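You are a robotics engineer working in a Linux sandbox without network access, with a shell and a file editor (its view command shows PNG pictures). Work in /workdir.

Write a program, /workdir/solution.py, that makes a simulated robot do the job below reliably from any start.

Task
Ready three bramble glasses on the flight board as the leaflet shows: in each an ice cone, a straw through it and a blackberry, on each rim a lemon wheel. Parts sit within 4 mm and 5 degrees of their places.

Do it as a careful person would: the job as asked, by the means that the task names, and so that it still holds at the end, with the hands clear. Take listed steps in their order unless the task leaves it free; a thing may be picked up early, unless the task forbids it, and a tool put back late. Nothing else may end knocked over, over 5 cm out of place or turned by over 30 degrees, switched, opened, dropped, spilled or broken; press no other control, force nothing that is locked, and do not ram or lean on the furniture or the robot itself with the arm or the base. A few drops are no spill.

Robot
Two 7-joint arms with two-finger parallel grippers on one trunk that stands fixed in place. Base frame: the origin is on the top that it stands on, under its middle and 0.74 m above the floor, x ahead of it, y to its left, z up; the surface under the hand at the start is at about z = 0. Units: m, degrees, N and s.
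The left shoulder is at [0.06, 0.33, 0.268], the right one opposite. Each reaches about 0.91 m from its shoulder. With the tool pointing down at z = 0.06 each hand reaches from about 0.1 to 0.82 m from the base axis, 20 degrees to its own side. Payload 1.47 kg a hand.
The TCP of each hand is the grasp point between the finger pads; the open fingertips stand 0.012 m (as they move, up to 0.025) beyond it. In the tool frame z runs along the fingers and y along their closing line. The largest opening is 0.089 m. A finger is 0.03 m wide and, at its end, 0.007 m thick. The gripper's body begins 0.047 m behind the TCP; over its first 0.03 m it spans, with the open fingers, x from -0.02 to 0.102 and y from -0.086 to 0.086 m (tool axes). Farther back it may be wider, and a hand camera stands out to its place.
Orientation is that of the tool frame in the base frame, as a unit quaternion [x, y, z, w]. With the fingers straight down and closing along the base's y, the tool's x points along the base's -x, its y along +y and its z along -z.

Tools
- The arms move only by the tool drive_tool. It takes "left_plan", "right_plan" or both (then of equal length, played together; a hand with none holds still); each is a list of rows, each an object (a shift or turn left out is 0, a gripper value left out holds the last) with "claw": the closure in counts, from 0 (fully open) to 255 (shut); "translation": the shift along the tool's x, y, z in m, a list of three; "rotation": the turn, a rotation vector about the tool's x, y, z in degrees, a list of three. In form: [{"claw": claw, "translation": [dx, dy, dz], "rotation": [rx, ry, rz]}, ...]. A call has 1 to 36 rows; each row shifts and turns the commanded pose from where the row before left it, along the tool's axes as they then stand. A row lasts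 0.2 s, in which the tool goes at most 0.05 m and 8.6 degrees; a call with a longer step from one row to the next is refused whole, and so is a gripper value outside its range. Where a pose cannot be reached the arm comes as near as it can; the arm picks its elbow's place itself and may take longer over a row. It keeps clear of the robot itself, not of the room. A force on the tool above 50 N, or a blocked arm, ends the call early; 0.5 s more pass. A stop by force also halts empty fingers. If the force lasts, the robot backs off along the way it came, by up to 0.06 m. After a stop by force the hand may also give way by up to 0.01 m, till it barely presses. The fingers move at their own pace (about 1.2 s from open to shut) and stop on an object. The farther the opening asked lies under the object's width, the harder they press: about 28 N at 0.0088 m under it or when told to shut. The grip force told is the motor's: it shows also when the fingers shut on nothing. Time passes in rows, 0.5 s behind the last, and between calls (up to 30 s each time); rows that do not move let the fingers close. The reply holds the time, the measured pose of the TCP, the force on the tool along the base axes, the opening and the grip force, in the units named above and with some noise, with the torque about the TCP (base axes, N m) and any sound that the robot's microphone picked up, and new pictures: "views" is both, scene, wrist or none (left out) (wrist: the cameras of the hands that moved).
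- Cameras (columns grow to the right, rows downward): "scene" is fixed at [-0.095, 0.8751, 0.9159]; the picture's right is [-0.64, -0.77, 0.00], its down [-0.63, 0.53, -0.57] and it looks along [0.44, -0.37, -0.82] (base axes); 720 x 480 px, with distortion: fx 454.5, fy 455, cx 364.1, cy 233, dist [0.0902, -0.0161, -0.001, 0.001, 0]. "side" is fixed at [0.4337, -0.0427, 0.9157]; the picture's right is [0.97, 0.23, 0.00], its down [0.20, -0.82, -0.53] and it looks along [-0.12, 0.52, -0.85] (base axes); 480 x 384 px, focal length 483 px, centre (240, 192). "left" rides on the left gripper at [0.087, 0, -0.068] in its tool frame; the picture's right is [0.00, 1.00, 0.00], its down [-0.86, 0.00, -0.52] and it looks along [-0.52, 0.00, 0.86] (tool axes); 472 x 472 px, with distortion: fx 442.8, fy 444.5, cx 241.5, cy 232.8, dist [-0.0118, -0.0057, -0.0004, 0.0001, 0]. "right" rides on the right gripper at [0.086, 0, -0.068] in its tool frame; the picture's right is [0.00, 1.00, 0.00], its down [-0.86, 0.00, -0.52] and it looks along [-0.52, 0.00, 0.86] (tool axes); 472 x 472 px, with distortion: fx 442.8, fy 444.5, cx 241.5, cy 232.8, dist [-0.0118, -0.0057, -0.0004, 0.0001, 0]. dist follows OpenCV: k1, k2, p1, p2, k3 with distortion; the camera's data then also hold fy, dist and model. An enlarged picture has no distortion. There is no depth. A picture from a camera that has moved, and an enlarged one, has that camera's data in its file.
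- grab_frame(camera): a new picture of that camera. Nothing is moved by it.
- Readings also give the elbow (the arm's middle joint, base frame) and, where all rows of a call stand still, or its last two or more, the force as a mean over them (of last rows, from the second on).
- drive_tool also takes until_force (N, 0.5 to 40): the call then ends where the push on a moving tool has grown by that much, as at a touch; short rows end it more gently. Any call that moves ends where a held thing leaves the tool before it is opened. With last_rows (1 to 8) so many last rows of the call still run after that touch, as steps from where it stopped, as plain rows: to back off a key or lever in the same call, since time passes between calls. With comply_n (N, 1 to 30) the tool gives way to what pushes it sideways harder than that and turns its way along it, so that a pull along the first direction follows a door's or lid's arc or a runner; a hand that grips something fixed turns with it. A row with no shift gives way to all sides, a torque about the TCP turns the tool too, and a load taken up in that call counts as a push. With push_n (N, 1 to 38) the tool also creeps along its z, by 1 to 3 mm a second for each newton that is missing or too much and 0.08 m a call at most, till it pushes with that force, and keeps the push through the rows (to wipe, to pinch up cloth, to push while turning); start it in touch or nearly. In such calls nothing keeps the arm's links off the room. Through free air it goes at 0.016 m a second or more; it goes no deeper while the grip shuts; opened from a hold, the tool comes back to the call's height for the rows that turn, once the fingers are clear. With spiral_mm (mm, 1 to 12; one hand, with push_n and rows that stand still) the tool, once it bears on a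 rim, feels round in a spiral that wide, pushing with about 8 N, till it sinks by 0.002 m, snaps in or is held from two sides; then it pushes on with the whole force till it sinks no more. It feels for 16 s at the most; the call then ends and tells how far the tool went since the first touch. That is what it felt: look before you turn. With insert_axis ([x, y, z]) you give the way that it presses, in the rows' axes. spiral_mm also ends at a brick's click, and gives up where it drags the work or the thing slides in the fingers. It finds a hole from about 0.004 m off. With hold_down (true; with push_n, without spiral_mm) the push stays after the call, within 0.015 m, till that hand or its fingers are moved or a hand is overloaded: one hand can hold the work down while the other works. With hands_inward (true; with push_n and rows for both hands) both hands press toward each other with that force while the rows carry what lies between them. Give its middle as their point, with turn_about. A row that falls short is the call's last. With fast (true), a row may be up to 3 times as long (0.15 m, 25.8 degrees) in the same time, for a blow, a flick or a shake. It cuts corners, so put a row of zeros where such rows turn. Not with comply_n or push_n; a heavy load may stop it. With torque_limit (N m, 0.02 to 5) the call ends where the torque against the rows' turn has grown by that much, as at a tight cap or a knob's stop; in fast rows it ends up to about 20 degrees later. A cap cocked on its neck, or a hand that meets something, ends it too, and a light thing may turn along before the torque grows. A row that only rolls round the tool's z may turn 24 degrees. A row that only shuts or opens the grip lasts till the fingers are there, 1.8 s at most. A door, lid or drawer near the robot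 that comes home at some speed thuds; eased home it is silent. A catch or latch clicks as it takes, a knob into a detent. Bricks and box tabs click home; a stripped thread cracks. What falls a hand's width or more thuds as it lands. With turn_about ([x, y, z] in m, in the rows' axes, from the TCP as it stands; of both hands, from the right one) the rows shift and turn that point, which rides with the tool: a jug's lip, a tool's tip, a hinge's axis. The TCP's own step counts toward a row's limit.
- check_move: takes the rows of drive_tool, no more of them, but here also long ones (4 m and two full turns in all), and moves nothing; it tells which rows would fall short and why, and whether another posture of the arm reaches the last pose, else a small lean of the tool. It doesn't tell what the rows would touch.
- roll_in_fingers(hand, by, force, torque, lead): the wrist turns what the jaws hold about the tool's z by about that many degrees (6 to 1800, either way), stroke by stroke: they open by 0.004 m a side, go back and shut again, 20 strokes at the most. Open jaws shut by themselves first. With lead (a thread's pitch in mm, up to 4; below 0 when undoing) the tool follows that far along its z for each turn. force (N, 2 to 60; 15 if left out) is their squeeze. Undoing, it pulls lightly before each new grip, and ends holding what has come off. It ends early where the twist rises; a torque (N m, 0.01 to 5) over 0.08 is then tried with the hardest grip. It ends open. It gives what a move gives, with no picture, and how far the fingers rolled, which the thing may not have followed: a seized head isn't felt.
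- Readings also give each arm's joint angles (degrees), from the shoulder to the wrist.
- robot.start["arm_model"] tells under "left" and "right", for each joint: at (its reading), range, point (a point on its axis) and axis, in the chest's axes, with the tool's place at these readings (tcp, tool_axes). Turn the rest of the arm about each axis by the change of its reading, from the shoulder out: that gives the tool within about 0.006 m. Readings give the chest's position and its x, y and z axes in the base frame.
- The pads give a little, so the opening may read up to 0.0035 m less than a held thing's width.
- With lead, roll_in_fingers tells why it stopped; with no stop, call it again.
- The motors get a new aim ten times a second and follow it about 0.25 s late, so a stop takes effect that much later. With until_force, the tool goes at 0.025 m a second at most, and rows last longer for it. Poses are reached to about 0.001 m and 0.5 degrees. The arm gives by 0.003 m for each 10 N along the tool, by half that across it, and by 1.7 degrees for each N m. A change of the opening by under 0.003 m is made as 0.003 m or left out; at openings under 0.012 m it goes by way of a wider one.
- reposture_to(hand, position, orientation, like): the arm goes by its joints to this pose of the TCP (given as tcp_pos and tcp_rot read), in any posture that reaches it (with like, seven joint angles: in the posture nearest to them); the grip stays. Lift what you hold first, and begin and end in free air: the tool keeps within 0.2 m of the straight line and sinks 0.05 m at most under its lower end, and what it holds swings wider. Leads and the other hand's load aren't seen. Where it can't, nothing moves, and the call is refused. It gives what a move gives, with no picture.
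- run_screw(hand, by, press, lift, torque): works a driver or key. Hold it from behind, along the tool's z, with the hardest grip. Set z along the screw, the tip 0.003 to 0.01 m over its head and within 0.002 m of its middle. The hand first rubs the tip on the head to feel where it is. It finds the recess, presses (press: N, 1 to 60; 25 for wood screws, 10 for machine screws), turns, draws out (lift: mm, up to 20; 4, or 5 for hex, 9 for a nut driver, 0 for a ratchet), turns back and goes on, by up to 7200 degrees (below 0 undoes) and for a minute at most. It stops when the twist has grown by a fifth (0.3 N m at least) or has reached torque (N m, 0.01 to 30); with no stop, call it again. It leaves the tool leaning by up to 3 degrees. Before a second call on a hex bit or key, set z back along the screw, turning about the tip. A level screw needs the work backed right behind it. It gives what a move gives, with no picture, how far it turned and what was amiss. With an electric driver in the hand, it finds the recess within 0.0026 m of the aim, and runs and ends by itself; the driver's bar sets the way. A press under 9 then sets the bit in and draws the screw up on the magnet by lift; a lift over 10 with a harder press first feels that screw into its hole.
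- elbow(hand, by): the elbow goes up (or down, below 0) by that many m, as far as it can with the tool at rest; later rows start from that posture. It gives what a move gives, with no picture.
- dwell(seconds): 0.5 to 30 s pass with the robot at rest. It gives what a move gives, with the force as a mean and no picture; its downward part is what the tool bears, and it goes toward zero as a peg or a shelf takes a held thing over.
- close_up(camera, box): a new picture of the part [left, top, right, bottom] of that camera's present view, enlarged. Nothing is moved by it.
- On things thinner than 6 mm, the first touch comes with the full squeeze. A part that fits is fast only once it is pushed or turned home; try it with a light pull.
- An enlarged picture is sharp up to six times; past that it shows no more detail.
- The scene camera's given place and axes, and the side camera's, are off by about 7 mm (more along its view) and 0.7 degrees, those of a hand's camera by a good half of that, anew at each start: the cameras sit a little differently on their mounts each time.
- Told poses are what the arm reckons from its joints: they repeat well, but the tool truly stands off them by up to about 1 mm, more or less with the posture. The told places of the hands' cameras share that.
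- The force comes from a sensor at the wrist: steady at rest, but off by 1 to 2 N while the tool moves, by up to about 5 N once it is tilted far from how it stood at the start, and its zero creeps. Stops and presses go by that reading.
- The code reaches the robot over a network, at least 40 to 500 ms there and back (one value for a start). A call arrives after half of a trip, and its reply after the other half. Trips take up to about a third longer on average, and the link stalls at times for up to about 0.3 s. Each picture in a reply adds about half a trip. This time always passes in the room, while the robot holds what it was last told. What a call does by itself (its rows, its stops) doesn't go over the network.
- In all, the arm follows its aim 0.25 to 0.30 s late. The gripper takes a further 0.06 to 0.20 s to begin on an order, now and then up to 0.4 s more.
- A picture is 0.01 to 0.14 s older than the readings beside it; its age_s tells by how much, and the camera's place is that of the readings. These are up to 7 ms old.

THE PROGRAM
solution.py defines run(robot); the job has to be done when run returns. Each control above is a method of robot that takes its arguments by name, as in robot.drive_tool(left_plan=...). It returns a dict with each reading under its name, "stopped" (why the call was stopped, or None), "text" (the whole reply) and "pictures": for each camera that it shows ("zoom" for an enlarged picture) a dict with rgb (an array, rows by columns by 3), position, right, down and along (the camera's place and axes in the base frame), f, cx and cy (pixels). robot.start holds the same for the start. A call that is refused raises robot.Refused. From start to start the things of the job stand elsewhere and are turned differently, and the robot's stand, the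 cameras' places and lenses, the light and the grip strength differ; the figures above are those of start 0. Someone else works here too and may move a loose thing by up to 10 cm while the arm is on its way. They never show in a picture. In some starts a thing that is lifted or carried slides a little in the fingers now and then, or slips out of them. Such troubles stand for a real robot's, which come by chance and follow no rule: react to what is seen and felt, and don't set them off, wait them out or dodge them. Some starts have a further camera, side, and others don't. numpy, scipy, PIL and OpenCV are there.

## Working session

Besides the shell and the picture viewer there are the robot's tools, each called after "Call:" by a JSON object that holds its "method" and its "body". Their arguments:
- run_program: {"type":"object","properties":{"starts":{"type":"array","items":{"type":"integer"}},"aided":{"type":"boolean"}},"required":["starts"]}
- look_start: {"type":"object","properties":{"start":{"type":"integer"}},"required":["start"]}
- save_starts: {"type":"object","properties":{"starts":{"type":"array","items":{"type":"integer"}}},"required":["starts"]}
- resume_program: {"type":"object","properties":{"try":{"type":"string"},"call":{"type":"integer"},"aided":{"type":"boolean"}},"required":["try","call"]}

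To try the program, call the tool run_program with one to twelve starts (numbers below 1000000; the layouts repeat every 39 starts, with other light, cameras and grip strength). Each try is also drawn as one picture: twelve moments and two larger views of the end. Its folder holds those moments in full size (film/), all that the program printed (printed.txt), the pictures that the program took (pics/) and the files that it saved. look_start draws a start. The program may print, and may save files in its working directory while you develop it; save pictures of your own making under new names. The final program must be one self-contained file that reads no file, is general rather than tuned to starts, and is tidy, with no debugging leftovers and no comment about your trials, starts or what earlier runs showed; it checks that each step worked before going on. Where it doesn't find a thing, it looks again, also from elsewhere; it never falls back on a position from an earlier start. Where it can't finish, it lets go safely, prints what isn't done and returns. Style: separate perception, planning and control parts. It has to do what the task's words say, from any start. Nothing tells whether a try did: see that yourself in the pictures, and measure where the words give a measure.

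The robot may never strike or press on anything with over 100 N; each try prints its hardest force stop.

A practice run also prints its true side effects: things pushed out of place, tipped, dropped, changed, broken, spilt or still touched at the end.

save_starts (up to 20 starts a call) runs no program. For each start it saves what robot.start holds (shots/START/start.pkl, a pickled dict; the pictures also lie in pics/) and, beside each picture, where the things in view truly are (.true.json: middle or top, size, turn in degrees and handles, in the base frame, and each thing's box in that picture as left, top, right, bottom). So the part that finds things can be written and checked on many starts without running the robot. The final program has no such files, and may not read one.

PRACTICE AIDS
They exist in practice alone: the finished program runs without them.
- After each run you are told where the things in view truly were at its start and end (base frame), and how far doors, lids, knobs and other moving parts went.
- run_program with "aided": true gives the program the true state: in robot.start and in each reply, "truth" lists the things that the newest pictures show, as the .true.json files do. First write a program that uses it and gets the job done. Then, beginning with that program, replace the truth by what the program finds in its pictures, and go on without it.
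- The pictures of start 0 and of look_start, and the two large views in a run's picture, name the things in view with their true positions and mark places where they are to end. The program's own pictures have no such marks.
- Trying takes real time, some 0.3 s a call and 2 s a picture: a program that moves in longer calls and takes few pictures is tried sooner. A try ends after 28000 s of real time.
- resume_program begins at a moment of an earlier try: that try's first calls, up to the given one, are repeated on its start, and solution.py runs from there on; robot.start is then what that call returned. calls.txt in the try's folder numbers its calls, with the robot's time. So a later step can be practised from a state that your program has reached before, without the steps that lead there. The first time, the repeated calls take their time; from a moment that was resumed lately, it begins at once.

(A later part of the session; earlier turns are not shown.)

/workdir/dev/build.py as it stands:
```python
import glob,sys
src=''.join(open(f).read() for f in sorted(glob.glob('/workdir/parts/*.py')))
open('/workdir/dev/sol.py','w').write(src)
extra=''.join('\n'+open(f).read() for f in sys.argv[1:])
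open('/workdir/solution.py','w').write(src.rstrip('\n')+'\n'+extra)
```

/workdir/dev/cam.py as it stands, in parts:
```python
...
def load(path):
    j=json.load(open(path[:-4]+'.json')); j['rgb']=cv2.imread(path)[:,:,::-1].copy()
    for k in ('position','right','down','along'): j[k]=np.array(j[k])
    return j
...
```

```bash
cd /workdir && cat parts/30_planning.py
```

```text
# ======================================================================================
# Planning: the arm's kinematics, its clearance, postures and routes
# ======================================================================================

SHOULDER = {"left": np.array([0.06, 0.33, 0.268]), "right": np.array([0.06, -0.33, 0.268])}
MIRROR = {"left": np.array([1.0, -1.0, 1.0]), "right": np.ones(3)}
JOINT_SIGN = {"left": np.array([-1.0, 1, -1, 1, -1, 1, -1]), "right": np.ones(7)}
JOINT_LOW = np.radians([-175, -116, -175, 30, -175, 6, -175])     # the wrist is never bent through straight
JOINT_HIGH = np.radians([175, 118, 175, 181, 175, 178, 175])
JOINT_REST = np.radians([0, 19, 0, 86, 0, 51, 0])
REST_PULL = 0.058       # the share by which the robot draws a posture toward its rest, as far as the tool's pose allows
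MOST_RISE = 0.2         # of the wrist over the elbow; beyond it, the robot does not keep to the posture asked for
UPPER_ARM = np.array([0.0525, 0.0, 0.293])
FOREARM = np.array([-0.0775, 0.0, 0.3425])
WRIST_TO_TCP = np.array([-0.076, 0.0, 0.247])
CAMERA_IN_TOOL = np.array([0.087, 0.0, -0.068])
CAMERA_SLANT = np.radians(31.1)
FULL_OPENING = 0.0888
COLUMN_RADIUS, COLUMN_TOP = 0.066, 0.31
CARRY_TILT = np.radians(10)

# Balls that cover the right arm's links: link, centre in the link's frame, radius.
ARM_BALLS = np.array([
    [1, 0, .066, .04, .055], [1, 0, .062, .11, .055], [1, 0, 0, .16, .05],
    [2, 0, 0, .22, .052], [2, .0525, .01, .293, .056],
    [3, 0, -.072, 0, .05], [3, -.035, -.072, .045, .048], [3, -.07, -.066, .09, .048],
    [3, -.0775, 0, .1, .047], [3, -.0775, 0, .145, .045], [3, -.0775, 0, .19, .044],
    [4, 0, -.025, -.12, .037], [4, 0, -.055, -.08, .035], [4, 0, -.06, -.04, .035], [4, 0, -.06, 0, .038],
    [5, 0, 0, 0, .042], [5, -.076, 0, -.02, .044], [5, -.076, 0, .025, .042], [5, -.076, 0, .07, .042]])
ARM_LINKS = ARM_BALLS[:, 0].astype(int)
MAST_BALLS = np.array([[0.05, 0, 0.06, 0.04], [0, 0, 0.04, 0.055], [-0.12, 0, 0.78, 0.12]]
                      + [[-0.2 * z + 0.01, 0, z, 0.04] for z in np.arange(0.1, 0.72, 0.05)])


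def fingertip_reach(opening):
    """How far the fingertips stand beyond the TCP at this opening."""
    swing = (opening / 2 - 0.0095) / 0.055
    return 0.025 - 0.055 * (1 - np.sqrt(1 - swing ** 2))


def hand_balls(opening):
    """Balls (x, y, z, radius in the tool frame) that cover the hand at this opening."""
    half, tip, share = opening / 2, fingertip_reach(opening), opening / FULL_OPENING
    joint = np.array([0, half + 0.012, tip - 0.048])
    knuckle = np.array([0, 0.048 + 0.032 * share, -0.039 - 0.031 * share ** 1.3])
    finger = ([[x, half + 0.0035, tip - 0.005, 0.005] for x in (-0.011, 0, 0.011)]
              + [[x, half + 0.006, tip - d, 0.008] for x in (-0.008, 0.008) for d in (0.018, 0.032)]
              + [[*joint, 0.014], [*(joint + knuckle) / 2, 0.011], [*knuckle, 0.011]]
              + [[x, y, -0.058, 0.012] for x in (-0.009, 0.017) for y in (0.007, 0.024, 0.042)]
              + [[0.004, 0.026, -0.072, 0.026], [0, 0.02, -0.105, 0.034], [0, 0.012, -0.14, 0.038]])
    middle = [[0.004, 0, -0.071, 0.025], [-0.043, 0, -0.092, 0.021], [-0.043, 0, -0.11, 0.021],
              [0.091, 0, -0.083, 0.02], [0.05, 0, -0.115, 0.011], [0.068, 0, -0.104, 0.011]]
    return np.vstack([finger, np.array(finger) * [1, -1, 1, 1], middle])


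def link_frames(side, q):
    """Origins (..., 7, 3) and axes (..., 7, 3, 3) of the links; the last is the tool."""
    q = np.asarray(q) * JOINT_SIGN[side]
    axes, r = [], np.eye(3)
    for k in range(7):
        r = r @ (rot_y(q[..., k]) if k % 2 else rot_z(q[..., k] + np.pi * (k == 6)))
        axes.append(r)
    shoulder = np.broadcast_to(SHOULDER[side], q.shape[:-1] + (3,))
    elbow = shoulder + axes[2] @ UPPER_ARM
    wrist = elbow + axes[3] @ FOREARM
    tcp = wrist + axes[5] @ WRIST_TO_TCP
    return np.stack([shoulder] * 3 + [elbow, wrist, wrist, tcp], -2), np.stack(axes, -3)


def postures(side, pos, rot):
    """Joint angles (n, 7) that put the tool at this pose, one set for each few degrees of wrist roll."""
    q7 = np.radians(np.arange(-168.0, 169.0, 4.0))
    r6 = rot @ rot_z(-q7 - np.pi)
    reach = pos - r6 @ WRIST_TO_TCP - SHOULDER[side]
    a, b = np.linalg.norm(UPPER_ARM), np.linalg.norm(FOREARM)
    found = []
    with np.errstate(invalid="ignore"):
        q4 = (np.arccos(((reach ** 2).sum(1) - a * a - b * b) / (2 * a * b))
              + np.arctan2(UPPER_ARM[0], UPPER_ARM[2]) - np.arctan2(FOREARM[0], FOREARM[2]))
        d4 = rot_y(-q4) @ UPPER_ARM + FOREARM
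        d6 = np.einsum("nji,nj->ni", r6, reach)
        spread = np.arccos(d4[:, 2] / np.hypot(d6[:, 0], d6[:, 2]))
        for q6 in -np.arctan2(d6[:, 0], d6[:, 2]) + np.array([spread, -spread]):
            d5 = np.einsum("nij,nj->ni", rot_y(q6), d6)
            q5 = np.arctan2(0, d4[:, 0]) - bearing(d5)
            r3 = r6 @ rot_y(-q6) @ rot_z(-q5) @ rot_y(-q4)
            for s in (1, -1):
                q1 = np.arctan2(s * r3[:, 1, 2], s * r3[:, 0, 2])
                q2 = s * np.arccos(np.clip(r3[:, 2, 2], -1, 1))
                q3 = np.arctan2(s * r3[:, 2, 1], -s * r3[:, 2, 0])
                found.append(np.stack([q1, q2, q3, q4, wrap(q5), wrap(q6), q7], 1))
    q = np.concatenate(found) * JOINT_SIGN[side]
    return q[joint_margin(q) > 0]


def joint_margin(q):
    return np.minimum(q - JOINT_LOW, JOINT_HIGH - q).min(-1)


def jacobians(side, origins, axes):
    """How the tool shifts and turns with each joint (n, 7, 6), for these link frames."""
    joint_axes = np.stack([axes[:, k, :, 2 - k % 2] for k in range(7)], 1) * JOINT_SIGN[side][:, None]
    return np.concatenate([np.cross(joint_axes, origins[:, 6:] - origins), joint_axes], 2)


def posture_to_ask(side, q):
    """The posture to ask the robot for, such that its pull toward the rest brings it to q."""
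    free = np.linalg.svd(jacobians(side, *link_frames(side, q[None]))[0])[0][:, 6]
    return np.clip(q - REST_PULL * free * (free @ (JOINT_REST - q)), JOINT_LOW, JOINT_HIGH)


def follow(side, q, pos, rot, steps):
    """Postures (steps, n, 7) that the arm's own control takes along straight lines to the poses."""
    origins, axes = link_frames(side, q)
    start, turn = origins[:, 6], rotvec_of(rot @ axes[:, 6].swapaxes(1, 2))
    first, path = axes[:, 6], []
    for share in np.arange(1, steps + 1) / steps:
        for _ in range(2):
            origins, axes = link_frames(side, q)
            jacobian = jacobians(side, origins, axes)
            error = np.hstack([start + share * (pos - start) - origins[:, 6],
                               rotvec_of(matrix_of(share * turn) @ first @ axes[:, 6].swapaxes(1, 2))])
            normal = jacobian.swapaxes(1, 2) @ jacobian + 1e-6 * np.eye(6)
            q = q + (jacobian @ np.linalg.solve(normal, error[..., None]))[..., 0]
        path.append(q)


def follow_through(side, q, poses):
    """The postures (n, 7) that the arm's own control takes from q through the poses."""
    path = [q]
    for pos, rot in poses:
        path += list(follow(side, path[-1][None], pos[None], rot[None], 6)[:, 0])


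def arm_balls(side, q, hand):
    """Centres (n, k, 3) and radii (k) of the balls of the arm and of `hand` in postures q (n, 7)."""
    origins, axes = link_frames(side, q)
    links = origins[:, ARM_LINKS] + np.einsum("nkij,kj->nki", axes[:, ARM_LINKS], ARM_BALLS[:, 1:4] * MIRROR[side])
    tool = origins[:, 6:] + hand[:, :3] @ axes[:, 6].swapaxes(1, 2)
    return np.concatenate([links, tool], 1), np.r_[ARM_BALLS[:, 4], hand[:, 3]]


def ball_gaps(centres, radii, others, other_radii):
    """The least gap (n) between two sets of balls."""
    square = ((centres ** 2).sum(-1)[..., None] + (others ** 2).sum(-1)[..., None, :]
              - 2 * centres @ others.swapaxes(-1, -2))
    return (np.sqrt(np.maximum(square, 0)) - radii[:, None] - other_radii).min((-1, -2))


def post_gaps(centres, radii, posts):
    """The least gap (n) between balls and upright cylinders (x, y, radius, top) that stand on the table."""
    out = np.hypot(centres[..., 0, None] - posts[:, 0], centres[..., 1, None] - posts[:, 1]) - posts[:, 2]
    over = centres[..., 2, None] - posts[:, 3]
    gap = np.hypot(np.maximum(out, 0), np.maximum(over, 0)) + np.minimum(np.maximum(out, over), 0)
    return (gap.min(-1) - radii).min(-1)


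@dataclass
class Space:
    """What one arm has to keep clear of."""
    side: str
    room: "Room"
    posts: np.ndarray       # the job's things, as upright cylinders
    other_arm: np.ndarray   # balls

    def room_gap(self, centres, radii):
        gap = self.room.gap(centres, radii)
        return np.minimum(gap, post_gaps(centres, radii, self.posts)) if len(self.posts) else gap

    def hand_gap(self, pos, rot, hand):
        """Clearance (n) of the hand alone at tool poses (n, 3), (n, 3, 3)."""
        centres = pos[:, None] + hand[:, :3] @ rot.swapaxes(1, 2)
        return np.minimum(self.room_gap(centres, hand[:, 3]), self.column_gap(centres, hand[:, 3]) - 0.014)

    def column_gap(self, centres, radii):
        return post_gaps(centres, radii, np.array([[*s[:2], COLUMN_RADIUS, COLUMN_TOP] for s in SHOULDER.values()]))

    def gap(self, q, hand, links_only=False):
        """Clearance (n) of the whole arm in postures (n, 7); `links_only` leaves out hand against room."""
        centres, radii = arm_balls(self.side, q, hand)
        link = np.r_[ARM_LINKS, np.full(len(hand), 6)]
        fixed = np.vstack([MAST_BALLS, self.other_arm])
        heights = link_frames(self.side, q)[0][..., 2]

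        def pick(mask):
            return centres[:, mask], radii[mask]

        gaps = [self.room_gap(*pick(link < 6)) - 0.012,
                self.room.wall_y - (centres[..., 1] + radii)[:, link <= 3].max(1) - 0.045,
                self.column_gap(*pick((link >= 3) & (link < 6))) + 0.004,
                self.column_gap(*pick(link == 6)) - 0.014,
                ball_gaps(*pick(link >= 2), fixed[:, :3], fixed[:, 3]) - 0.01,
                ball_gaps(*pick((link == 4) | (link == 5)), *pick(link <= 2)) + 0.002,
                ball_gaps(*pick(link == 6), *pick(link <= 2)) - 0.037,
                ball_gaps(*pick(link == 6), *pick(link == 3)),
                joint_margin(q) * 0.15 - 0.006,
                MOST_RISE - (heights[:, 4] - heights[:, 3])]
        if not links_only:
            gaps.append(self.room_gap(*pick(link == 6)))
        return np.min(gaps, 0)


@dataclass
class Stand:
    """A way to work at one place: the tool's axes and its places from above down to the work."""
    rot: np.ndarray
    path: list
    cost: float = 0.0
    posture: np.ndarray = None  # at the path's first place
    note: object = None


def tightness(gap):
    """The cost of a clearance."""
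    return np.where(gap > 0, 4 * np.exp(-np.maximum(gap, 0) / 0.008), np.inf)


def awkwardness(side, q, now):
    """The cost of postures: far from the present one, or far from elbow up."""
    elbow = link_frames(side, q)[0][:, 3]
    return (0.12 * np.abs(q - now).max(1) + 0.04 * np.abs(q - now).sum(1) + 0.1 * q[:, 2] ** 2
            + 0.05 * q[:, 4] ** 2 + 3 * np.maximum(0.45 - elbow[:, 2], 0) + 0.4 * np.maximum(q[:, 6] ** 2 - 6, 0))


def best_stands(space, stands, hand, now, count=4):
    """The stands that the arm can take, each with its best posture and cost, the cheapest first."""
    side, seeds, owner = space.side, [], []
    for k, stand in enumerate(stands):
        places = np.concatenate([np.linspace(a, b, 5) for a, b in zip(stand.path, stand.path[1:] or stand.path)])
        stand.cost += float(tightness(space.hand_gap(places, np.array([stand.rot]), hand).min()))
        q = postures(side, stand.path[-1], stand.rot) if np.isfinite(stand.cost) else []
        if len(q):
            seeds.append(q)
            owner += [k] * len(q)
    if not seeds:
        return []
    q, owner = np.concatenate(seeds), np.array(owner)
    base = np.array([s.cost for s in stands])
    order = np.argsort(base[owner] + awkwardness(side, q, now))
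    kept, costs = [], []
    for chunk in np.array_split(order, len(order) // 400 + 1):
        gap = space.gap(q[chunk], hand, links_only=True)
        kept += list(chunk[gap > 0])
        costs += list((base[owner[chunk]] + awkwardness(side, q[chunk], now) + tightness(gap))[gap > 0])
        if np.sum(np.array(costs) < base[owner[chunk[-1]]] + awkwardness(side, q[chunk[-1:]], now)[0] + 0.3) > 120:
            break
    if not kept:
        return []
    kept = np.array(kept)[np.argsort(costs)[:160]]
    q, owner = q[kept], owner[kept]
    gap = space.gap(q, hand, links_only=True)
    rot = np.array([stands[k].rot for k in owner])
    for i in range(len(stands[0].path) - 2, -1, -1):
        place = np.array([stands[k].path[i] for k in owner])
        path = follow(side, q, place, rot, 6)
        for through in path[1::2]:
            gap = np.minimum(gap, space.gap(through, hand, links_only=True))
        jump = np.abs(np.diff(np.concatenate([q[None], path]), axis=0)).max((0, 2))
        q = path[-1]
        gap[(jump > 0.35) | (np.linalg.norm(link_frames(side, q)[0][:, 6] - place, axis=1) > 0.001)] = -1
    cost = base[owner] + awkwardness(side, q, now) + tightness(gap)
    chosen = {}
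    for i in np.argsort(cost):
        if np.isfinite(cost[i]) and owner[i] not in chosen and len(chosen) < count:
            stand = stands[owner[i]]
            chosen[owner[i]] = Stand(stand.rot, stand.path, float(cost[i]), q[i], stand.note)
    return list(chosen.values())


def tilts(side, q, upright):
    """How far from the vertical the tool-frame direction `upright` points in postures q (n, 7)."""
    return np.arccos(np.clip((link_frames(side, q)[1][:, 6] @ upright)[:, 2], -1, 1))


def levelled(side, q, upright):
    """The postures near q (n, 7) that have the TCP at the same place and `upright` vertical."""
    origins, axes = link_frames(side, q)
    turn = np.cross(axes[:, 6] @ upright, UP) / np.sinc(tilts(side, q, upright) / np.pi)[:, None]
    return follow(side, q, origins[:, 6], matrix_of(turn) @ axes[:, 6], 5)[-1]


def plan_route(space, start, goal, hand, upright=None):
    """Postures to pass through from start to goal (the last one), straight in the joints; None if none is found.

    With `upright`, that direction of the tool frame keeps near the vertical all the way."""
    ends = np.array([start, goal])
    end_gaps = space.gap(ends, hand)
    most_tilt = None if upright is None else CARRY_TILT + tilts(space.side, ends, upright).max()

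    def way(a, b):
        if upright is None or tilts(space.side, np.linspace(a, b, 12), upright).max() < most_tilt / 2:
            return [b]
        between = np.linspace(a, b, int(np.abs(b - a).max() / 0.7) + 3)[1:-1]
        return list(levelled(space.side, between, upright)) + [b]

    def clear(a, b, margin):
        stops = [a] + way(a, b)
        q = np.concatenate([np.linspace(c, d, int(np.abs(d - c).max() / 0.04) + 2) for c, d in zip(stops, stops[1:])])
        if upright is not None and tilts(space.side, q, upright).max() > most_tilt:
            return False
        to_ends = np.abs(q[:, None] - ends).max(2)
        need = np.minimum(margin, (end_gaps - 0.003 + 0.02 * to_ends).min(1))
        coarse = slice(None, None, 5)
        return (space.gap(q[coarse], hand) > need[coarse]).all() and (space.gap(q, hand) > need).all()

    def shortened(route, margin):
        out, i = [], 0
        while i < len(route) - 1:
            j = next(j for j in range(len(route) - 1, i, -1) if j == i + 1 or clear(route[i], route[j], margin))
            out += way(route[i], route[j])
            i = j
        return out

    rng = np.random.default_rng(0)
    origins, axes = link_frames(space.side, ends)
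    raised = [follow(space.side, ends, origins[:, 6] + rise * UP, axes[:, 6], 6)[-1] for rise in (0.06, 0.14)]
    for margin in (0.025, 0.012):
        for via in [[]] + [[r[0]] for r in raised] + [[r[1]] for r in raised] + [list(r) for r in raised]:
            route = [start] + via + [goal]
            if all(clear(a, b, margin) for a, b in zip(route, route[1:])):
                return shortened(route, margin)
        trees = [[(start, None)], [(goal, None)]]
        for attempt in range(300):
            spread = 0.25 + attempt / 250
            samples = start + rng.uniform(-0.1, 1.1, (24, 1)) * (goal - start) + rng.normal(0, spread, (24, 7))
            samples = samples[link_frames(space.side, samples)[1][:, 6, 2, 2] < -0.6]
            if upright is not None and len(samples):
                samples = levelled(space.side, samples, upright)
            if len(samples):
                samples = samples[space.gap(samples, hand) > margin + 0.005]
            if not len(samples):
                continue
            joined = []
            for tree in trees:
                near = np.argsort([np.linalg.norm(node - samples[0]) for node, _ in tree])[:2]
                parent = next((i for i in near if clear(tree[i][0], samples[0], margin)), None)
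                if parent is not None:
                    tree.append((samples[0], parent))
                    joined.append(tree)
            if len(joined) == 2:
                halves = []
                for tree in trees:
                    half, i = [], len(tree) - 1
                    while i is not None:
                        half.append(tree[i][0])
                        i = tree[i][1]
                    halves.append(half)
                return shortened(halves[0][::-1] + halves[1][1:], margin)
    return None


def hops(side, start, goal):
    """A straight joint move cut into pieces over which the tool keeps near a straight line."""
    for count in range(1, 9):
        q = np.linspace(start, goal, 8 * count + 1)
        tcp = link_frames(side, q)[0][:, 6]
        pieces = [tcp[8 * k:8 * k + 9] for k in range(count)]
        if all(np.linalg.norm(p - np.linspace(p[0], p[-1], 9), axis=1).max() < 0.09
               and p[:, 2].min() > min(p[0, 2], p[-1, 2]) - 0.025 for p in pieces):
            break
    return list(q[8::8])
```

```bash
cd /workdir && cat dev/t54.py; cat dev/t44.py; python3 dev/t44.py 079 2>&1 | tail -40
```

```text
import re,glob,sys,pickle,numpy as np
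from collections import defaultdict
D=defaultdict(list)
for r in sorted(sum([glob.glob('/workdir/runs/%s*'%a) for a in sys.argv[1:]],[])):
    try: L=[re.sub(r'\s+',' ',l[5:].strip()).replace('[ ','[').replace(' ]',']') for l in open(r+'/log.txt')]; e=pickle.load(open(r+'/end.pkl','rb')); R=pickle.load(open(r+'/rec.pkl','rb'))
    except Exception: continue
    b=e['board'][1]+e['direction']+np.radians(241.5); u=np.array([np.cos(b),np.sin(b),0]); cur=None; seq=[]
    for l in L:
        if l.startswith('=='):
            if seq: D[key].append(seq)
            cur=l.split()[1:3]; seq=[]
        if cur and cur[0]=='blackberry':
            if 'sight_load held blackberry' in l:
                f=[f for f in R[int(l.split()[0][1:])]['fits'] if f[1]=='blackberry'][-1]; key=round(np.degrees(np.arcsin(f[3][1][:,2]@u))/15)*15
            m=re.search(r'inspect freely blackberry.*tilt (\d+) yaw',l)
            if m: seq.append(int(m.group(1)))
for k in sorted(D): print(k,len(D[k]),' '.join('%d>%d'%(s[0],s[-1]) for s in D[k][:45]))
import re,glob,sys,pickle,numpy as np
for r in sorted(sum([glob.glob('/workdir/runs/%s*'%a) for a in sys.argv[1:]],[])):
    try: L=[re.sub(r'\s+',' ',l[5:].strip()).replace('[ ','[').replace(' ]',']') for l in open(r+'/log.txt')]; e=pickle.load(open(r+'/end.pkl','rb'))
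    except Exception: continue
    b=e['board'][1]+e['direction']+np.radians(241.5); u=np.array([np.cos(b),np.sin(b)]); t=np.array([-u[1],u[0]])
    vec=lambda s:np.array([float(x) for x in s.split()])
    cur=None;out='';pre={}
    for l in L:
        if l.startswith('=='):
            if out: print(out)
            cur=l.split()[1:3]; out=''; first=True
        if cur and cur[0]=='straw' and l.startswith('MISFIT'):
            m=re.search(r'ice cone \[([^\]]*)\]',l); pre[cur[1]]=vec(m.group(1))[:2]
        if cur and cur[0]=='blackberry':
            if l.startswith('feel'): feel=l
            m=re.search(r'sight_load held blackberry.*tilt (\d+) yaw',l)
            if m: roll=m.group(1)
            m=re.match(r'MISFIT ice cone \[([^\]]*)\] \S+ blackberry \[([^\]]*)\]',l)
            if m:
                c,be=vec(m.group(1)),vec(m.group(2))
                if first: out='%s %2s pre %4.1f %4.1f lean %3s roll %2s F %4.1f'%(r[-11:].replace('start','').replace('/',''),cur[1],pre.get(cur[1],np.zeros(2))@u,pre.get(cur[1],np.zeros(2))@t,feel.split()[-1],roll,np.linalg.norm(vec(re.findall(r'\[([^\]]*)\]',feel)[1])))
                out+=' | c %4.1f %4.1f b t%4.1f z%4.1f'%(c[:2]@u,c[:2]@t,be[:2]@t,be[2]); first=False
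    if out: print(out)
79_100  1 pre -0.1  0.4 lean  45 roll 15 F  0.5 | c  2.1  0.9 b t 1.1 z 7.3 | c  0.8  0.4 b t 1.1 z 2.5 | c  0.9  0.4 b t 1.0 z 2.6 | c  0.7  0.2 b t 1.1 z 1.3
79_100  0 pre  0.4 -0.1 lean  -0 roll 30 F  0.9 | c  2.3  0.6 b t-1.0 z10.8 | c  1.3 -0.2 b t-0.7 z 4.1 | c  0.6 -0.4 b t-0.6 z 0.9
79_100 -1 pre -0.4 -0.1 lean   0 roll 30 F  0.8 | c  1.7  0.7 b t 0.1 z 6.1 | c  1.2  0.4 b t-0.1 z 3.5 | c  0.7  0.1 b t-0.2 z-0.1
79_104  1 pre -0.4  0.2 lean  45 roll 15 F  1.3 | c  1.4  0.7 b t 0.1 z 4.4 | c  1.1  0.6 b t-0.0 z 3.4 | c  1.0  0.5 b t-0.1 z 2.1 | c  0.4  1.1 b t 0.6 z-0.7
79_104  0 pre -0.4 -0.1 lean  -0 roll 30 F  0.3 | c  2.1  0.7 b t 0.3 z 9.7 | c  0.8  0.1 b t 0.3 z 3.0 | c  0.3 -0.4 b t 0.3 z 0.4
79_104 -1 pre  0.4  0.4 lean   0 roll 30 F  0.2 | c  1.6  1.2 b t-0.9 z 5.0 | c  1.8  1.0 b t-0.9 z 5.2 | c  0.8  0.9 b t-0.9 z 0.6
79_112 -1 pre  0.5 -0.5 lean  15 roll 15 F  0.4 | c  1.8  0.1 b t 0.2 z 5.8 | c  1.5 -0.1 b t-0.1 z 4.3 | c  0.8 -0.6 b t-0.2 z 0.4
79_112  0 pre -0.4 -0.1 lean   0 roll 15 F  0.5 | c  1.9  0.6 b t-0.2 z 7.3 | c  1.2  0.1 b t-0.1 z 2.9 | c  1.0  0.2 b t-0.1 z 2.4 | c  0.4 -0.1 b t-0.1 z-1.0
79_112  1 pre  0.5 -0.5 lean  -0 roll 31 F  0.6 | c  2.9  0.2 b t-0.4 z12.7 | c  1.8 -0.3 b t-0.5 z 8.0 | c  0.0 -1.2 b t-0.6 z-0.5
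79_113  1 pre -0.5  0.4 lean  45 roll  0 F  0.5 | c  2.0  1.2 b t-0.2 z 9.5 | c  1.0  0.5 b t-0.1 z 5.3 | c -0.1  0.2 b t 0.3 z-0.8
79_113  0 pre -0.1  0.5 lean  -0 roll 30 F  1.3 | c  2.3  1.0 b t-0.5 z 8.9 | c  1.5  0.7 b t-0.0 z 4.4 | c  0.7  0.3 b t 0.1 z 1.1
79_113 -1 pre  0.3 -0.6 lean  -0 roll 30 F  1.7 | c  2.6  0.2 b t-0.3 z10.5 | c  1.0 -0.4 b t-0.1 z 3.6 | c  0.7 -0.7 b t-0.1 z 1.5
79_116  1 pre  0.1  0.5 lean  -0 roll 15 F  0.3 | c  2.3  1.1 b t 0.0 z 7.5 | c  1.6  0.6 b t-0.1 z 4.6 | c  0.7  0.2 b t-0.0 z 0.2
79_116  0 pre  0.3 -0.2 lean  -0 roll 46 F  0.7 | c  2.6  0.6 b t 1.0 z10.0 | c  1.7  0.1 b t 0.6 z 4.9 | c  0.5 -0.5 b t 0.5 z 0.8
79_116 -1 pre -0.4  0.7 lean  -0 roll 30 F  1.2 | c  2.5  1.5 b t 0.2 z 6.7 | c  1.7  1.3 b t 0.2 z 3.9 | c  1.0  1.0 b t 0.2 z 1.4
079_94  1 pre  0.3  0.4 lean  -0 roll 30 F  0.9 | c  2.7  1.2 b t-0.5 z11.4 | c  1.9  0.6 b t-0.6 z 7.0 | c  0.6  0.0 b t-0.8 z-0.3
079_94  0 pre  0.0  0.1 lean  -0 roll 30 F  0.9 | c  2.2  0.7 b t 0.1 z10.8 | c  1.2 -0.0 b t 0.2 z 5.2 | c  0.4 -0.4 b t 0.2 z 1.0
079_94 -1 pre -0.4 -0.1 lean  -0 roll 30 F  0.3 | c  2.0  0.5 b t 1.2 z 6.6 | c  1.2  0.1 b t 1.4 z 3.0 | c  0.7 -0.1 b t 1.5 z 0.7
079_95 -1 pre  0.1  0.4 lean  -0 roll 45 F  1.1 | c  2.7  1.3 b t-0.9 z15.3 | c  0.5  0.3 b t-0.6 z 1.8
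079_95  0 pre  0.3 -0.3 lean   0 roll 30 F  1.1 | c  3.0  0.4 b t-0.8 z11.7 | c  1.7 -0.1 b t-0.5 z 5.8 | c  0.9 -0.6 b t-0.5 z 0.9
079_95  1 pre -0.2 -0.7 lean   0 roll 30 F  1.0 | c  2.6  0.2 b t-0.1 z13.1 | c  1.4 -0.8 b t 0.0 z 6.3 | c  0.2 -1.3 b t-0.2 z-0.1
079_96  0 pre -0.1  0.4 lean   0 roll 30 F  0.5 | c  2.2  1.3 b t-1.2 z 6.7 | c  1.1  1.3 b t-1.2 z 6.8 | c  0.9  0.7 b t-1.1 z 1.1
079_96  1 pre  0.3  0.0 lean   0 roll 29 F  0.2 | c  2.5  0.6 b t-1.3 z15.2 | c  1.5 -0.3 b t-0.8 z 7.3 | c  0.1 -0.7 b t-0.7 z 0.1
079_96 -1 pre -0.1 -0.0 lean  -0 roll 30 F  0.4 | c  2.2  0.4 b t-0.5 z 9.0 | c  1.7  0.0 b t-0.7 z 6.5 | c  0.3 -0.3 b t-0.7 z-0.1
```

```bash
cd /workdir && grep -n "== blackberry" runs/079_start95/log.txt; awk '/== blackberry/{c++} c==1' runs/079_start95/log.txt | grep -v OFFP | cut -c1-170 | head -70
```

```text
324: 724 == blackberry -1 t=1000
354: 958 == blackberry 0 t=1339
393:1089 == blackberry 1 t=1517
 724 == blackberry -1 t=1000
 724   eff left 3.8
 724   eff right inf
 728   travel cost 3.8 approach
 732   v151 approach standing blackberry q 0.80 sh 1.00 moved [-0.1  0.4  0. ] tilt 0.0 ERR [0.3 0.6 0. ] tilt 0 yaw -5
 736   v152 approach standing blackberry q 0.78 sh 1.00 moved [0.2 0.4 0. ] tilt 0.0 ERR [0.5 0.9 0. ] tilt 0 yaw -5
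 740   feel False [-0.1 -0.6 -0.2] [-0.3 -0.5 -0.7] lean -45
 889   closed 22.0 mm 0.6 N lean -45 t=1256
 895   v153 take gripped blackberry q 0.73 sh 0.79 moved [ 0.2 -0.4 -0. ] tilt 0.0 ERR [-0.3  0.5 -0. ] tilt 0 yaw -3
 897   v154 sight_load held blackberry q 0.76 sh 0.80 moved [-0.  0. -0.] tilt 0.3 ERR [ 0.5 -0.3 -0. ] tilt 0 yaw -3
 902   v155 sight_load held blackberry q 0.62 sh 0.81 moved [ 0.  -0.  -0.8] tilt 45.2 ERR [ 0.3 -0.9 -0.7] tilt 45 yaw -2
 902   v155 insert standing glass q 0.72 sh 0.47 moved [0.4 0.1 0. ] tilt 0.0 ERR [0.3 0.3 0. ] tilt 0
 906   v156 sight_load held blackberry q 0.71 sh 0.82 moved [ 0.2 -0.   0.7] tilt 45.2 ERR [-0.  -0.9 -0.5] tilt 45 yaw -2
 906   v156 insert standing glass q 0.67 sh 0.15 UNCONFIRMED moved [ 0.1 -0.9  0. ] tilt 0.0 ERR [ 0.4 -0.6  0. ] tilt 0
 910   feel False [ 0.4 -0.1  0.8] [ 0.  -0.7 -0.8] lean -0
 928   fine 0.21 [ 0.2 -0.1 -0. ]
 936   v158 inspect freely glass q 0.66 sh 0.81 moved [-0.1 -0.2  0.2] tilt 0.0 ERR [0.2 0.1 0.2] tilt 0
 936   v158 inspect freely ice cone q 0.57 sh 0.59 moved [ 0.1 -0.3 -0.2] tilt 0.0 ERR [ 0.2 -0.1  0.3] tilt 0
 936   v158 inspect freely blackberry q 0.66 sh 1.00 moved [ 0.8  0.1 15.5] tilt 45.0 ERR [-0.1  0.2  0.5] tilt 27 yaw -1
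 936   MISFIT ice cone [-1.   2.8  0.1] 0 blackberry [ 0.9  0.3 15.3] 45 
 936   SHIFT [ 1.  -2.2  0. ]   skews [ 0.2  0.2  0.  -0.1]
 944   v159 shift_cone standing ice cone q 0.48 sh 0.60 moved [0.  0.5 0. ] tilt 0.0 ERR [0.2 0.3 0.1] tilt 0
 945   feel False [-0.2 -0.2 -0.1] [ 0.1 -0.7 -0.8] lean -16
 945   fine -0.06 [-0.4 -0.3  0. ]
 947   closed 22.8 mm 17.1 N lean -16
 948   v160 learn_skew gripped ice cone q 0.43 sh 0.88 moved [ 0.9 -2.3 -0. ] tilt 0.0 ERR [ 0.2 -0.   0.1] tilt 0
 958   v162 inspect freely glass q 0.67 sh 0.85 moved [0.3 0.2 0.1] tilt 0.0 ERR [0.5 0.2 0.1] tilt 0
 958   v162 inspect freely ice cone q 0.55 sh 0.57 moved [ 1.1 -2.6  0.2] tilt 0.0 ERR [ 0.3 -0.3  0.3] tilt 0
 958   v162 inspect freely blackberry q 0.67 sh 0.86 moved [ -0.1  -0.7 -13.4] tilt 45.0 ERR [ 0.8  0.5 -0.1] tilt 18 yaw 2
 958   MISFIT ice cone [-0.2  0.5  0.2] 0 blackberry [ 0.5 -0.6  1.8] 45 
```

```bash
cd /workdir && python3 dev/t54.py 07 06 05 2>&1 | cut -c1-400; ls runs/079_start95/film
```

```text
-30 4 26>28 40>38 28>45 28>26
-15 22 43>43 28>26 26>25 34>35 25>25 36>46 26>26 36>39 31>29 30>29 40>46 62>38 25>25 28>29 34>33 30>33 38>37 26>26 25>27 25>25 32>28 27>27
0 6 37>37 23>19 21>21 22>25 30>42 29>21
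15 68 19>26 38>37 38>47 21>21 39>36 33>40 25>25 18>19 34>33 30>30 18>21 36>25 34>35 18>18 25>27 18>18 30>30 33>33 18>18 24>24 18>18 18>18 32>32 20>22 30>19 21>26 19>18 21>18 33>31 24>23 19>18 29>36 18>20 19>18 18>18 18>19 20>20 22>18 19>18 25>38 18>29 22>22 19>18 18>19 33>38
30 63 18>18 25>28 39>39 26>26 19>21 18>18 30>29 19>19 19>21 19>19 29>23 30>26 20>20 19>24 29>36 24>23 26>21 29>23 63>62 21>20 18>19 30>27 19>20 22>22 28>26 93>93 18>20 18>18 18>18 35>31 20>21 23>27 21>21 28>27 27>21 22>24 20>24 27>23 18>18 31>31 27>27 24>33 26>29 18>19 25>21
45 3 26>28 24>23 27>18
00_0s.png
01_48s.png
02_103s.png
03_177s.png
04_296s.png
05_409s.png
06_625s.png
07_816s.png
08_1005s.png
09_1236s.png
10_1444s.png
11_1771s.png
```

```bash
cd /workdir && python3 - <<'E'
import json,glob,os
out=[]
for s in sorted(map(int,os.listdir('shots'))):
    b=None; names=set()
    for f in glob.glob(f'shots/{s}/pics/*.true.json'):
        d=json.load(open(f))
        for t in (d if isinstance(d,list) else d.get('things',d)):
            names.add(t['name'])
            if t['name']=='flight board': b=t
    out.append((s,b['centre'][:2],b['yaw']) if b else (s,None,None))
for o in out: print(o)
print(names)
d=json.load(open('shots/0/pics/000_scene.true.json')); print(d.keys()); print({k:v for k,v in d.items() if k!='things'})
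E
ls pics start0/pics
```

```text
(0, [0.223, 0.578], 133.0)
(1, [0.258, 0.394], -96.0)
(2, [0.338, 0.025], -88.0)
(3, [0.268, 0.226], 90.0)
(4, [0.169, 0.519], -162.0)
(5, [0.333, 0.025], -92.0)
(6, [0.157, 0.562], 41.0)
(7, [0.121, 0.592], 103.0)
(8, [0.288, 0.083], -96.0)
(9, [0.215, 0.028], 112.0)
(10, [0.291, 0.016], -103.0)
(11, [0.326, 0.033], 92.0)
(12, [0.18, 0.104], 97.0)
(13, [0.239, 0.056], 108.0)
(14, [0.262, 0.024], 95.0)
(15, [0.287, 0.066], -96.0)
(16, [0.298, 0.126], 85.0)
(17, [0.214, 0.549], 23.0)
(18, [0.232, 0.288], -87.0)
(19, [0.17, 0.548], 150.0)
(20, [0.287, 0.236], -65.0)
(21, [0.277, 0.046], -87.0)
(22, [0.169, 0.09], 110.0)
(23, [0.18, 0.541], 147.0)
(24, [0.289, 0.171], 75.0)
(25, [0.306, 0.219], -84.0)
(26, [0.208, 0.095], 119.0)
(27, [0.247, 0.543], -122.0)
(28, [0.218, 0.03], 124.0)
(29, [0.237, 0.017], -9.0)
(30, [0.35, 0.037], -92.0)
(31, [0.245, 0.023], 135.0)
(32, [0.169, 0.049], -96.0)
(33, [0.345, 0.003], -88.0)
(34, [0.149, 0.166], 2.0)
(35, [0.215, 0.204], -91.0)
(36, [0.195, 0.576], 35.0)
(37, [0.258, 0.045], -91.0)
(38, [0.303, 0.161], 90.0)
{'purple straw', 'flight board', 'garnish blackberry', 'serving glass', 'lemon wheel', 'ice cone'}
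dict_keys(['time_s', 'things'])
{'time_s': 0.0}
pics:
a.png
cl.png
leaf2.png
leaf_m.png
m2.png
pt1.txt
pt2.txt
sv.png

start0/pics:
000_left.json
000_left.png
000_right.json
000_right.png
000_scene.json
000_scene.png
000_side.json
000_side.png
```

View /workdir/pics/leaf2.png

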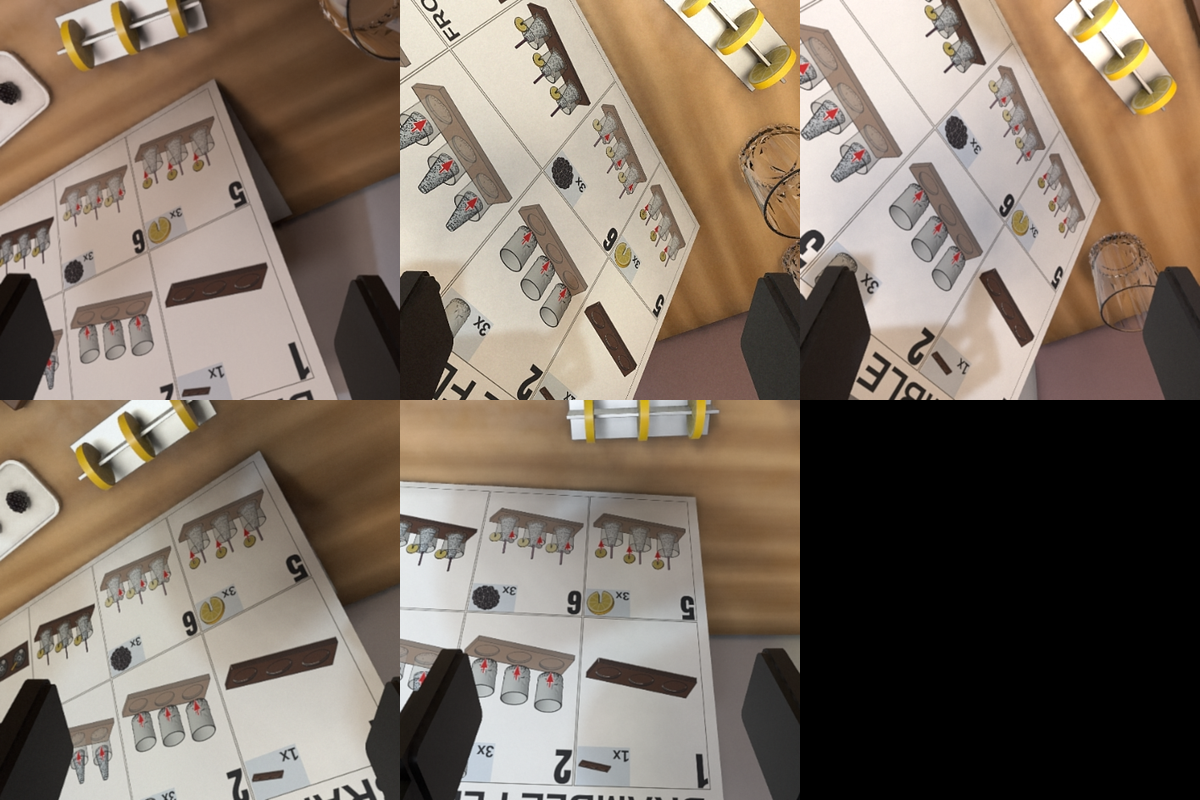

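View /workdir/runs/079_start95/film.png

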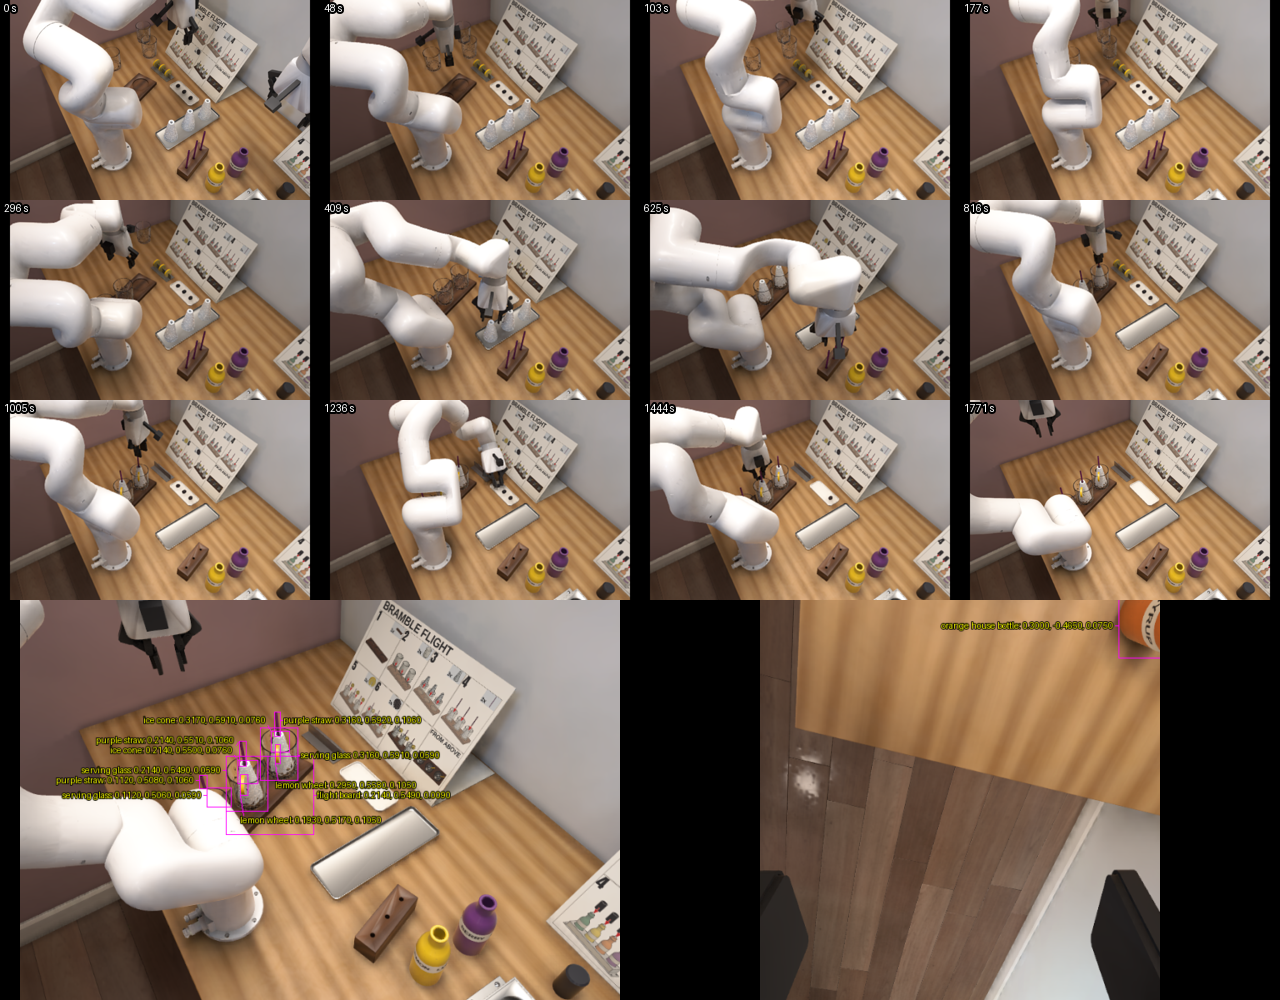

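```bash
cd /workdir && cp -r parts parts_bak_079 && python3 dev/build.py && awk 'length>120{print FILENAME":"FNR": "length}' parts/*.py | wc -l; for f in parts/*.py; do awk -v f=$f 'length>120{print f":"FNR": "$0}' $f; done; python3 - <<'E'
import ast,re,collections
src=open('/workdir/solution.py').read()
t=ast.parse(src)
words=collections.Counter(re.findall(r'[A-Za-z_]\w*',src))
defs=set()
for n in ast.walk(t):
    if isinstance(n,(ast.FunctionDef,ast.ClassDef)): defs.add(n.name)
    if isinstance(n,ast.Name) and isinstance(n.ctx,ast.Store): defs.add(n.id)
    if isinstance(n,ast.Attribute) and isinstance(n.ctx,ast.Store): defs.add(n.attr)
    if isinstance(n,ast.alias): defs.add(n.asname or n.name)
print([d for d in defs if words[d]<2])
for f in ast.walk(t):
    if isinstance(f,ast.FunctionDef):
        st={n.id for n in ast.walk(f) if isinstance(n,ast.Name) and isinstance(n.ctx,ast.Store)}|{a.arg for a in f.args.args}
        ld={n.id for n in ast.walk(f) if isinstance(n,ast.Name) and isinstance(n.ctx,ast.Load)}
        u=st-ld-{'_','self'}
        if u: print(f.name,u)
E
```

```text
33
parts/22_search.py:43:         grown = cv2.dilate(np.nan_to_num(plan, nan=-9.0).astype(np.float32), (self.ring(0, radius) > 0.5).astype(np.uint8))
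parts/22_search.py:89:     return ramp(contrast, 0.1, 0.9) * ramp(grid.ring_mean(grid.warp(view, view.channel("purple"), z), 0, 0.008), 0.4, 0.2)
parts/22_search.py:116:     brown, wood = (fused([grid.warp(view, view.channel(name), BOARD_TOP) for view in views]) for name in ("brown", "wood"))
parts/23_fit.py:18: BERRY_SOLID = np.vstack([circle(np.cos(a), np.sin(a), 32) for a in np.linspace(-1.5, 1.5, 17)]) * BERRY_AXES * BERRY_LOOK
parts/23_fit.py:38:             inner, outer = (sample(self.view.channel(channel), pixels + normals * (offset / size + s)) for s in (-side, side))
parts/23_fit.py:71:     traces = [ring_trace(view, pose, circle(RIM_RADIUS, GLASS_HEIGHT / 2 - LIP_RADIUS / 2, 96), lip, 0.3 if pose.tilt > LYING else 1)]
parts/23_fit.py:110:     seats = [ring_trace(view, pose, circle(SEAT_RADIUS, BOARD_TOP / 2) + [k * SEAT_PITCH, 0, 0], (("grey", -1, 0),), 0.5)
parts/23_fit.py:180:         score = sum(t.weights @ np.nan_to_num(t.responses(pose_at(x), trials @ m[:, :searched], 0.6 + pace / 2), nan=0.15)
parts/24_find.py:29:             out += [((trace.view.project(pose.apply(trace.points), x[:6]) - pixels) * trace.normals).sum(1) * np.sqrt(trust)
parts/24_find.py:37:         solved = least_squares(residuals, np.r_[camera.mount, np.zeros(3 * len(landmarks))], loss="soft_l1", x_scale=0.003)
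parts/24_find.py:122:     wood = np.concatenate([sample(view.channel("wood"), view.project(ring))[~view.among([part]).hides(ring)] for view in views])
parts/24_find.py:148:     shape = sum(np.cos(CONE_FLAT / 2 - np.abs(wrap(turns - trials[:, None] + s, CONE_FLAT))) for s in (aside, -aside)) / 2
parts/25_fallen.py:53:          (on_wheel(0.026, 12), [0, 0.003, -0.01] + 0.006 * AXIS[::2, None] * UP), (0.004, 0.009), attitudes([90], 10, rot_x)),
parts/25_fallen.py:58: RESTS = {GLASS: ((2, 87, 0.0385),), CONE: ((2, 99.8, 0.0191),), STRAW: ((2, 90, STRAW_RADIUS),), BERRY: ((2, 0, 0.0085),),
parts/25_fallen.py:80:     middles = np.vstack([layer[mean_at(layer[:, None] + core) > 0.3 * (clue.kind is not GLASS) - 0.01] for layer in layers])
parts/25_fallen.py:125:         values = np.stack([sample(view.channel(name), pixels) for name in ("grey", "gold")], -1).reshape(3, 2, -1, 10, 2)
parts/35_handling.py:33:     CONE: replace(GRIPS[CONE], height=0.025, bite=0.008, wide=0.06, holds=(0.022, 0.048), loose=0.054, leans=STEEP_LEANS),
parts/35_handling.py:34:     STRAW: replace(GRIPS[STRAW], height=0.06, bite=0.012, leans=(0, -15, 15, -35, -50, -60, -70, 30, 45, -90, 90, -110)),
parts/35_handling.py:38: CONE_TIP = Grip(0.046, 0.0015, 0.029, (0.018,), 5, (0.02, 0.027), 0.029, (0.085, 0.015), (), (0, -15, 15, -30, 30, -45, 45))
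parts/35_handling.py:104:                 stands.append(Stand(tool.rot, [tool.pos + GRIPS[self.kind].descents[0] * UP, tool.pos], cost, note=pose))
parts/35_handling.py:170:         places = best_stands(place_space, target.stands(picks[0].note), hand_balls(grip.loose), picks[0].posture, count=1)
parts/35_handling.py:178:     """Stands from which the hand can grip a cone and turn to and fro round it; the more upright, the better it feels."""
parts/35_handling.py:199:     q = np.concatenate([postures(side, SHOULDER[side] + radius * heading(angle) + rise * UP, tool_axes(angle + turn))[::3]
parts/35_handling.py:205:     leeway = np.mean([np.minimum(post_gaps(centres, radii, np.array([[*place[:2], 0, 0.55]])), 0.3) for place in busy], 0)
parts/35_handling.py:219:                 cost = 0.5 * rank + 2 * abs(slant - slants[0]) + (0 if toward is None else 2 - 2 * np.cos(turn - toward))
parts/40_control.py:311:         """A view of the point, if possible from the bearing `toward`; with `unlike`, from another side than that view."""
parts/50_job.py:40:         places = [part.pos for part in self.scene.stock if part.upright] + [station.seat for station in self.scene.stations]
parts/50_job.py:99:         found = self.find_board(views, Grid(board.pos[:2] - 0.32, board.pos[:2] + 0.32, 0.004), 0.55 * LEAST_BOARD_SCORE)
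parts/50_job.py:112:             stands = [Stand(tool_axes(outward + np.radians(turn + off), np.radians(lean)), [middle + (height + up) * UP],
parts/50_job.py:135:             return all(level_distance(place, other) > APART[kind] for other in [part.pos for part in parts] + list(places))
parts/50_job.py:328:             return min(self.scene.target(kind, station).poses(), key=lambda pose: np.linalg.norm(pose.rot - stand.note.rot))
parts/50_job.py:331:             self.insert(station.base(kind), lambda: self.scene.target(kind, station).release(place(), self.held.inverse()))
parts/50_job.py:525:         return min(worker.effort(part, target, obstacles, other) for worker, other in (self.workers, self.workers[::-1]))
['__matmul__', 'SLOT_END']
```

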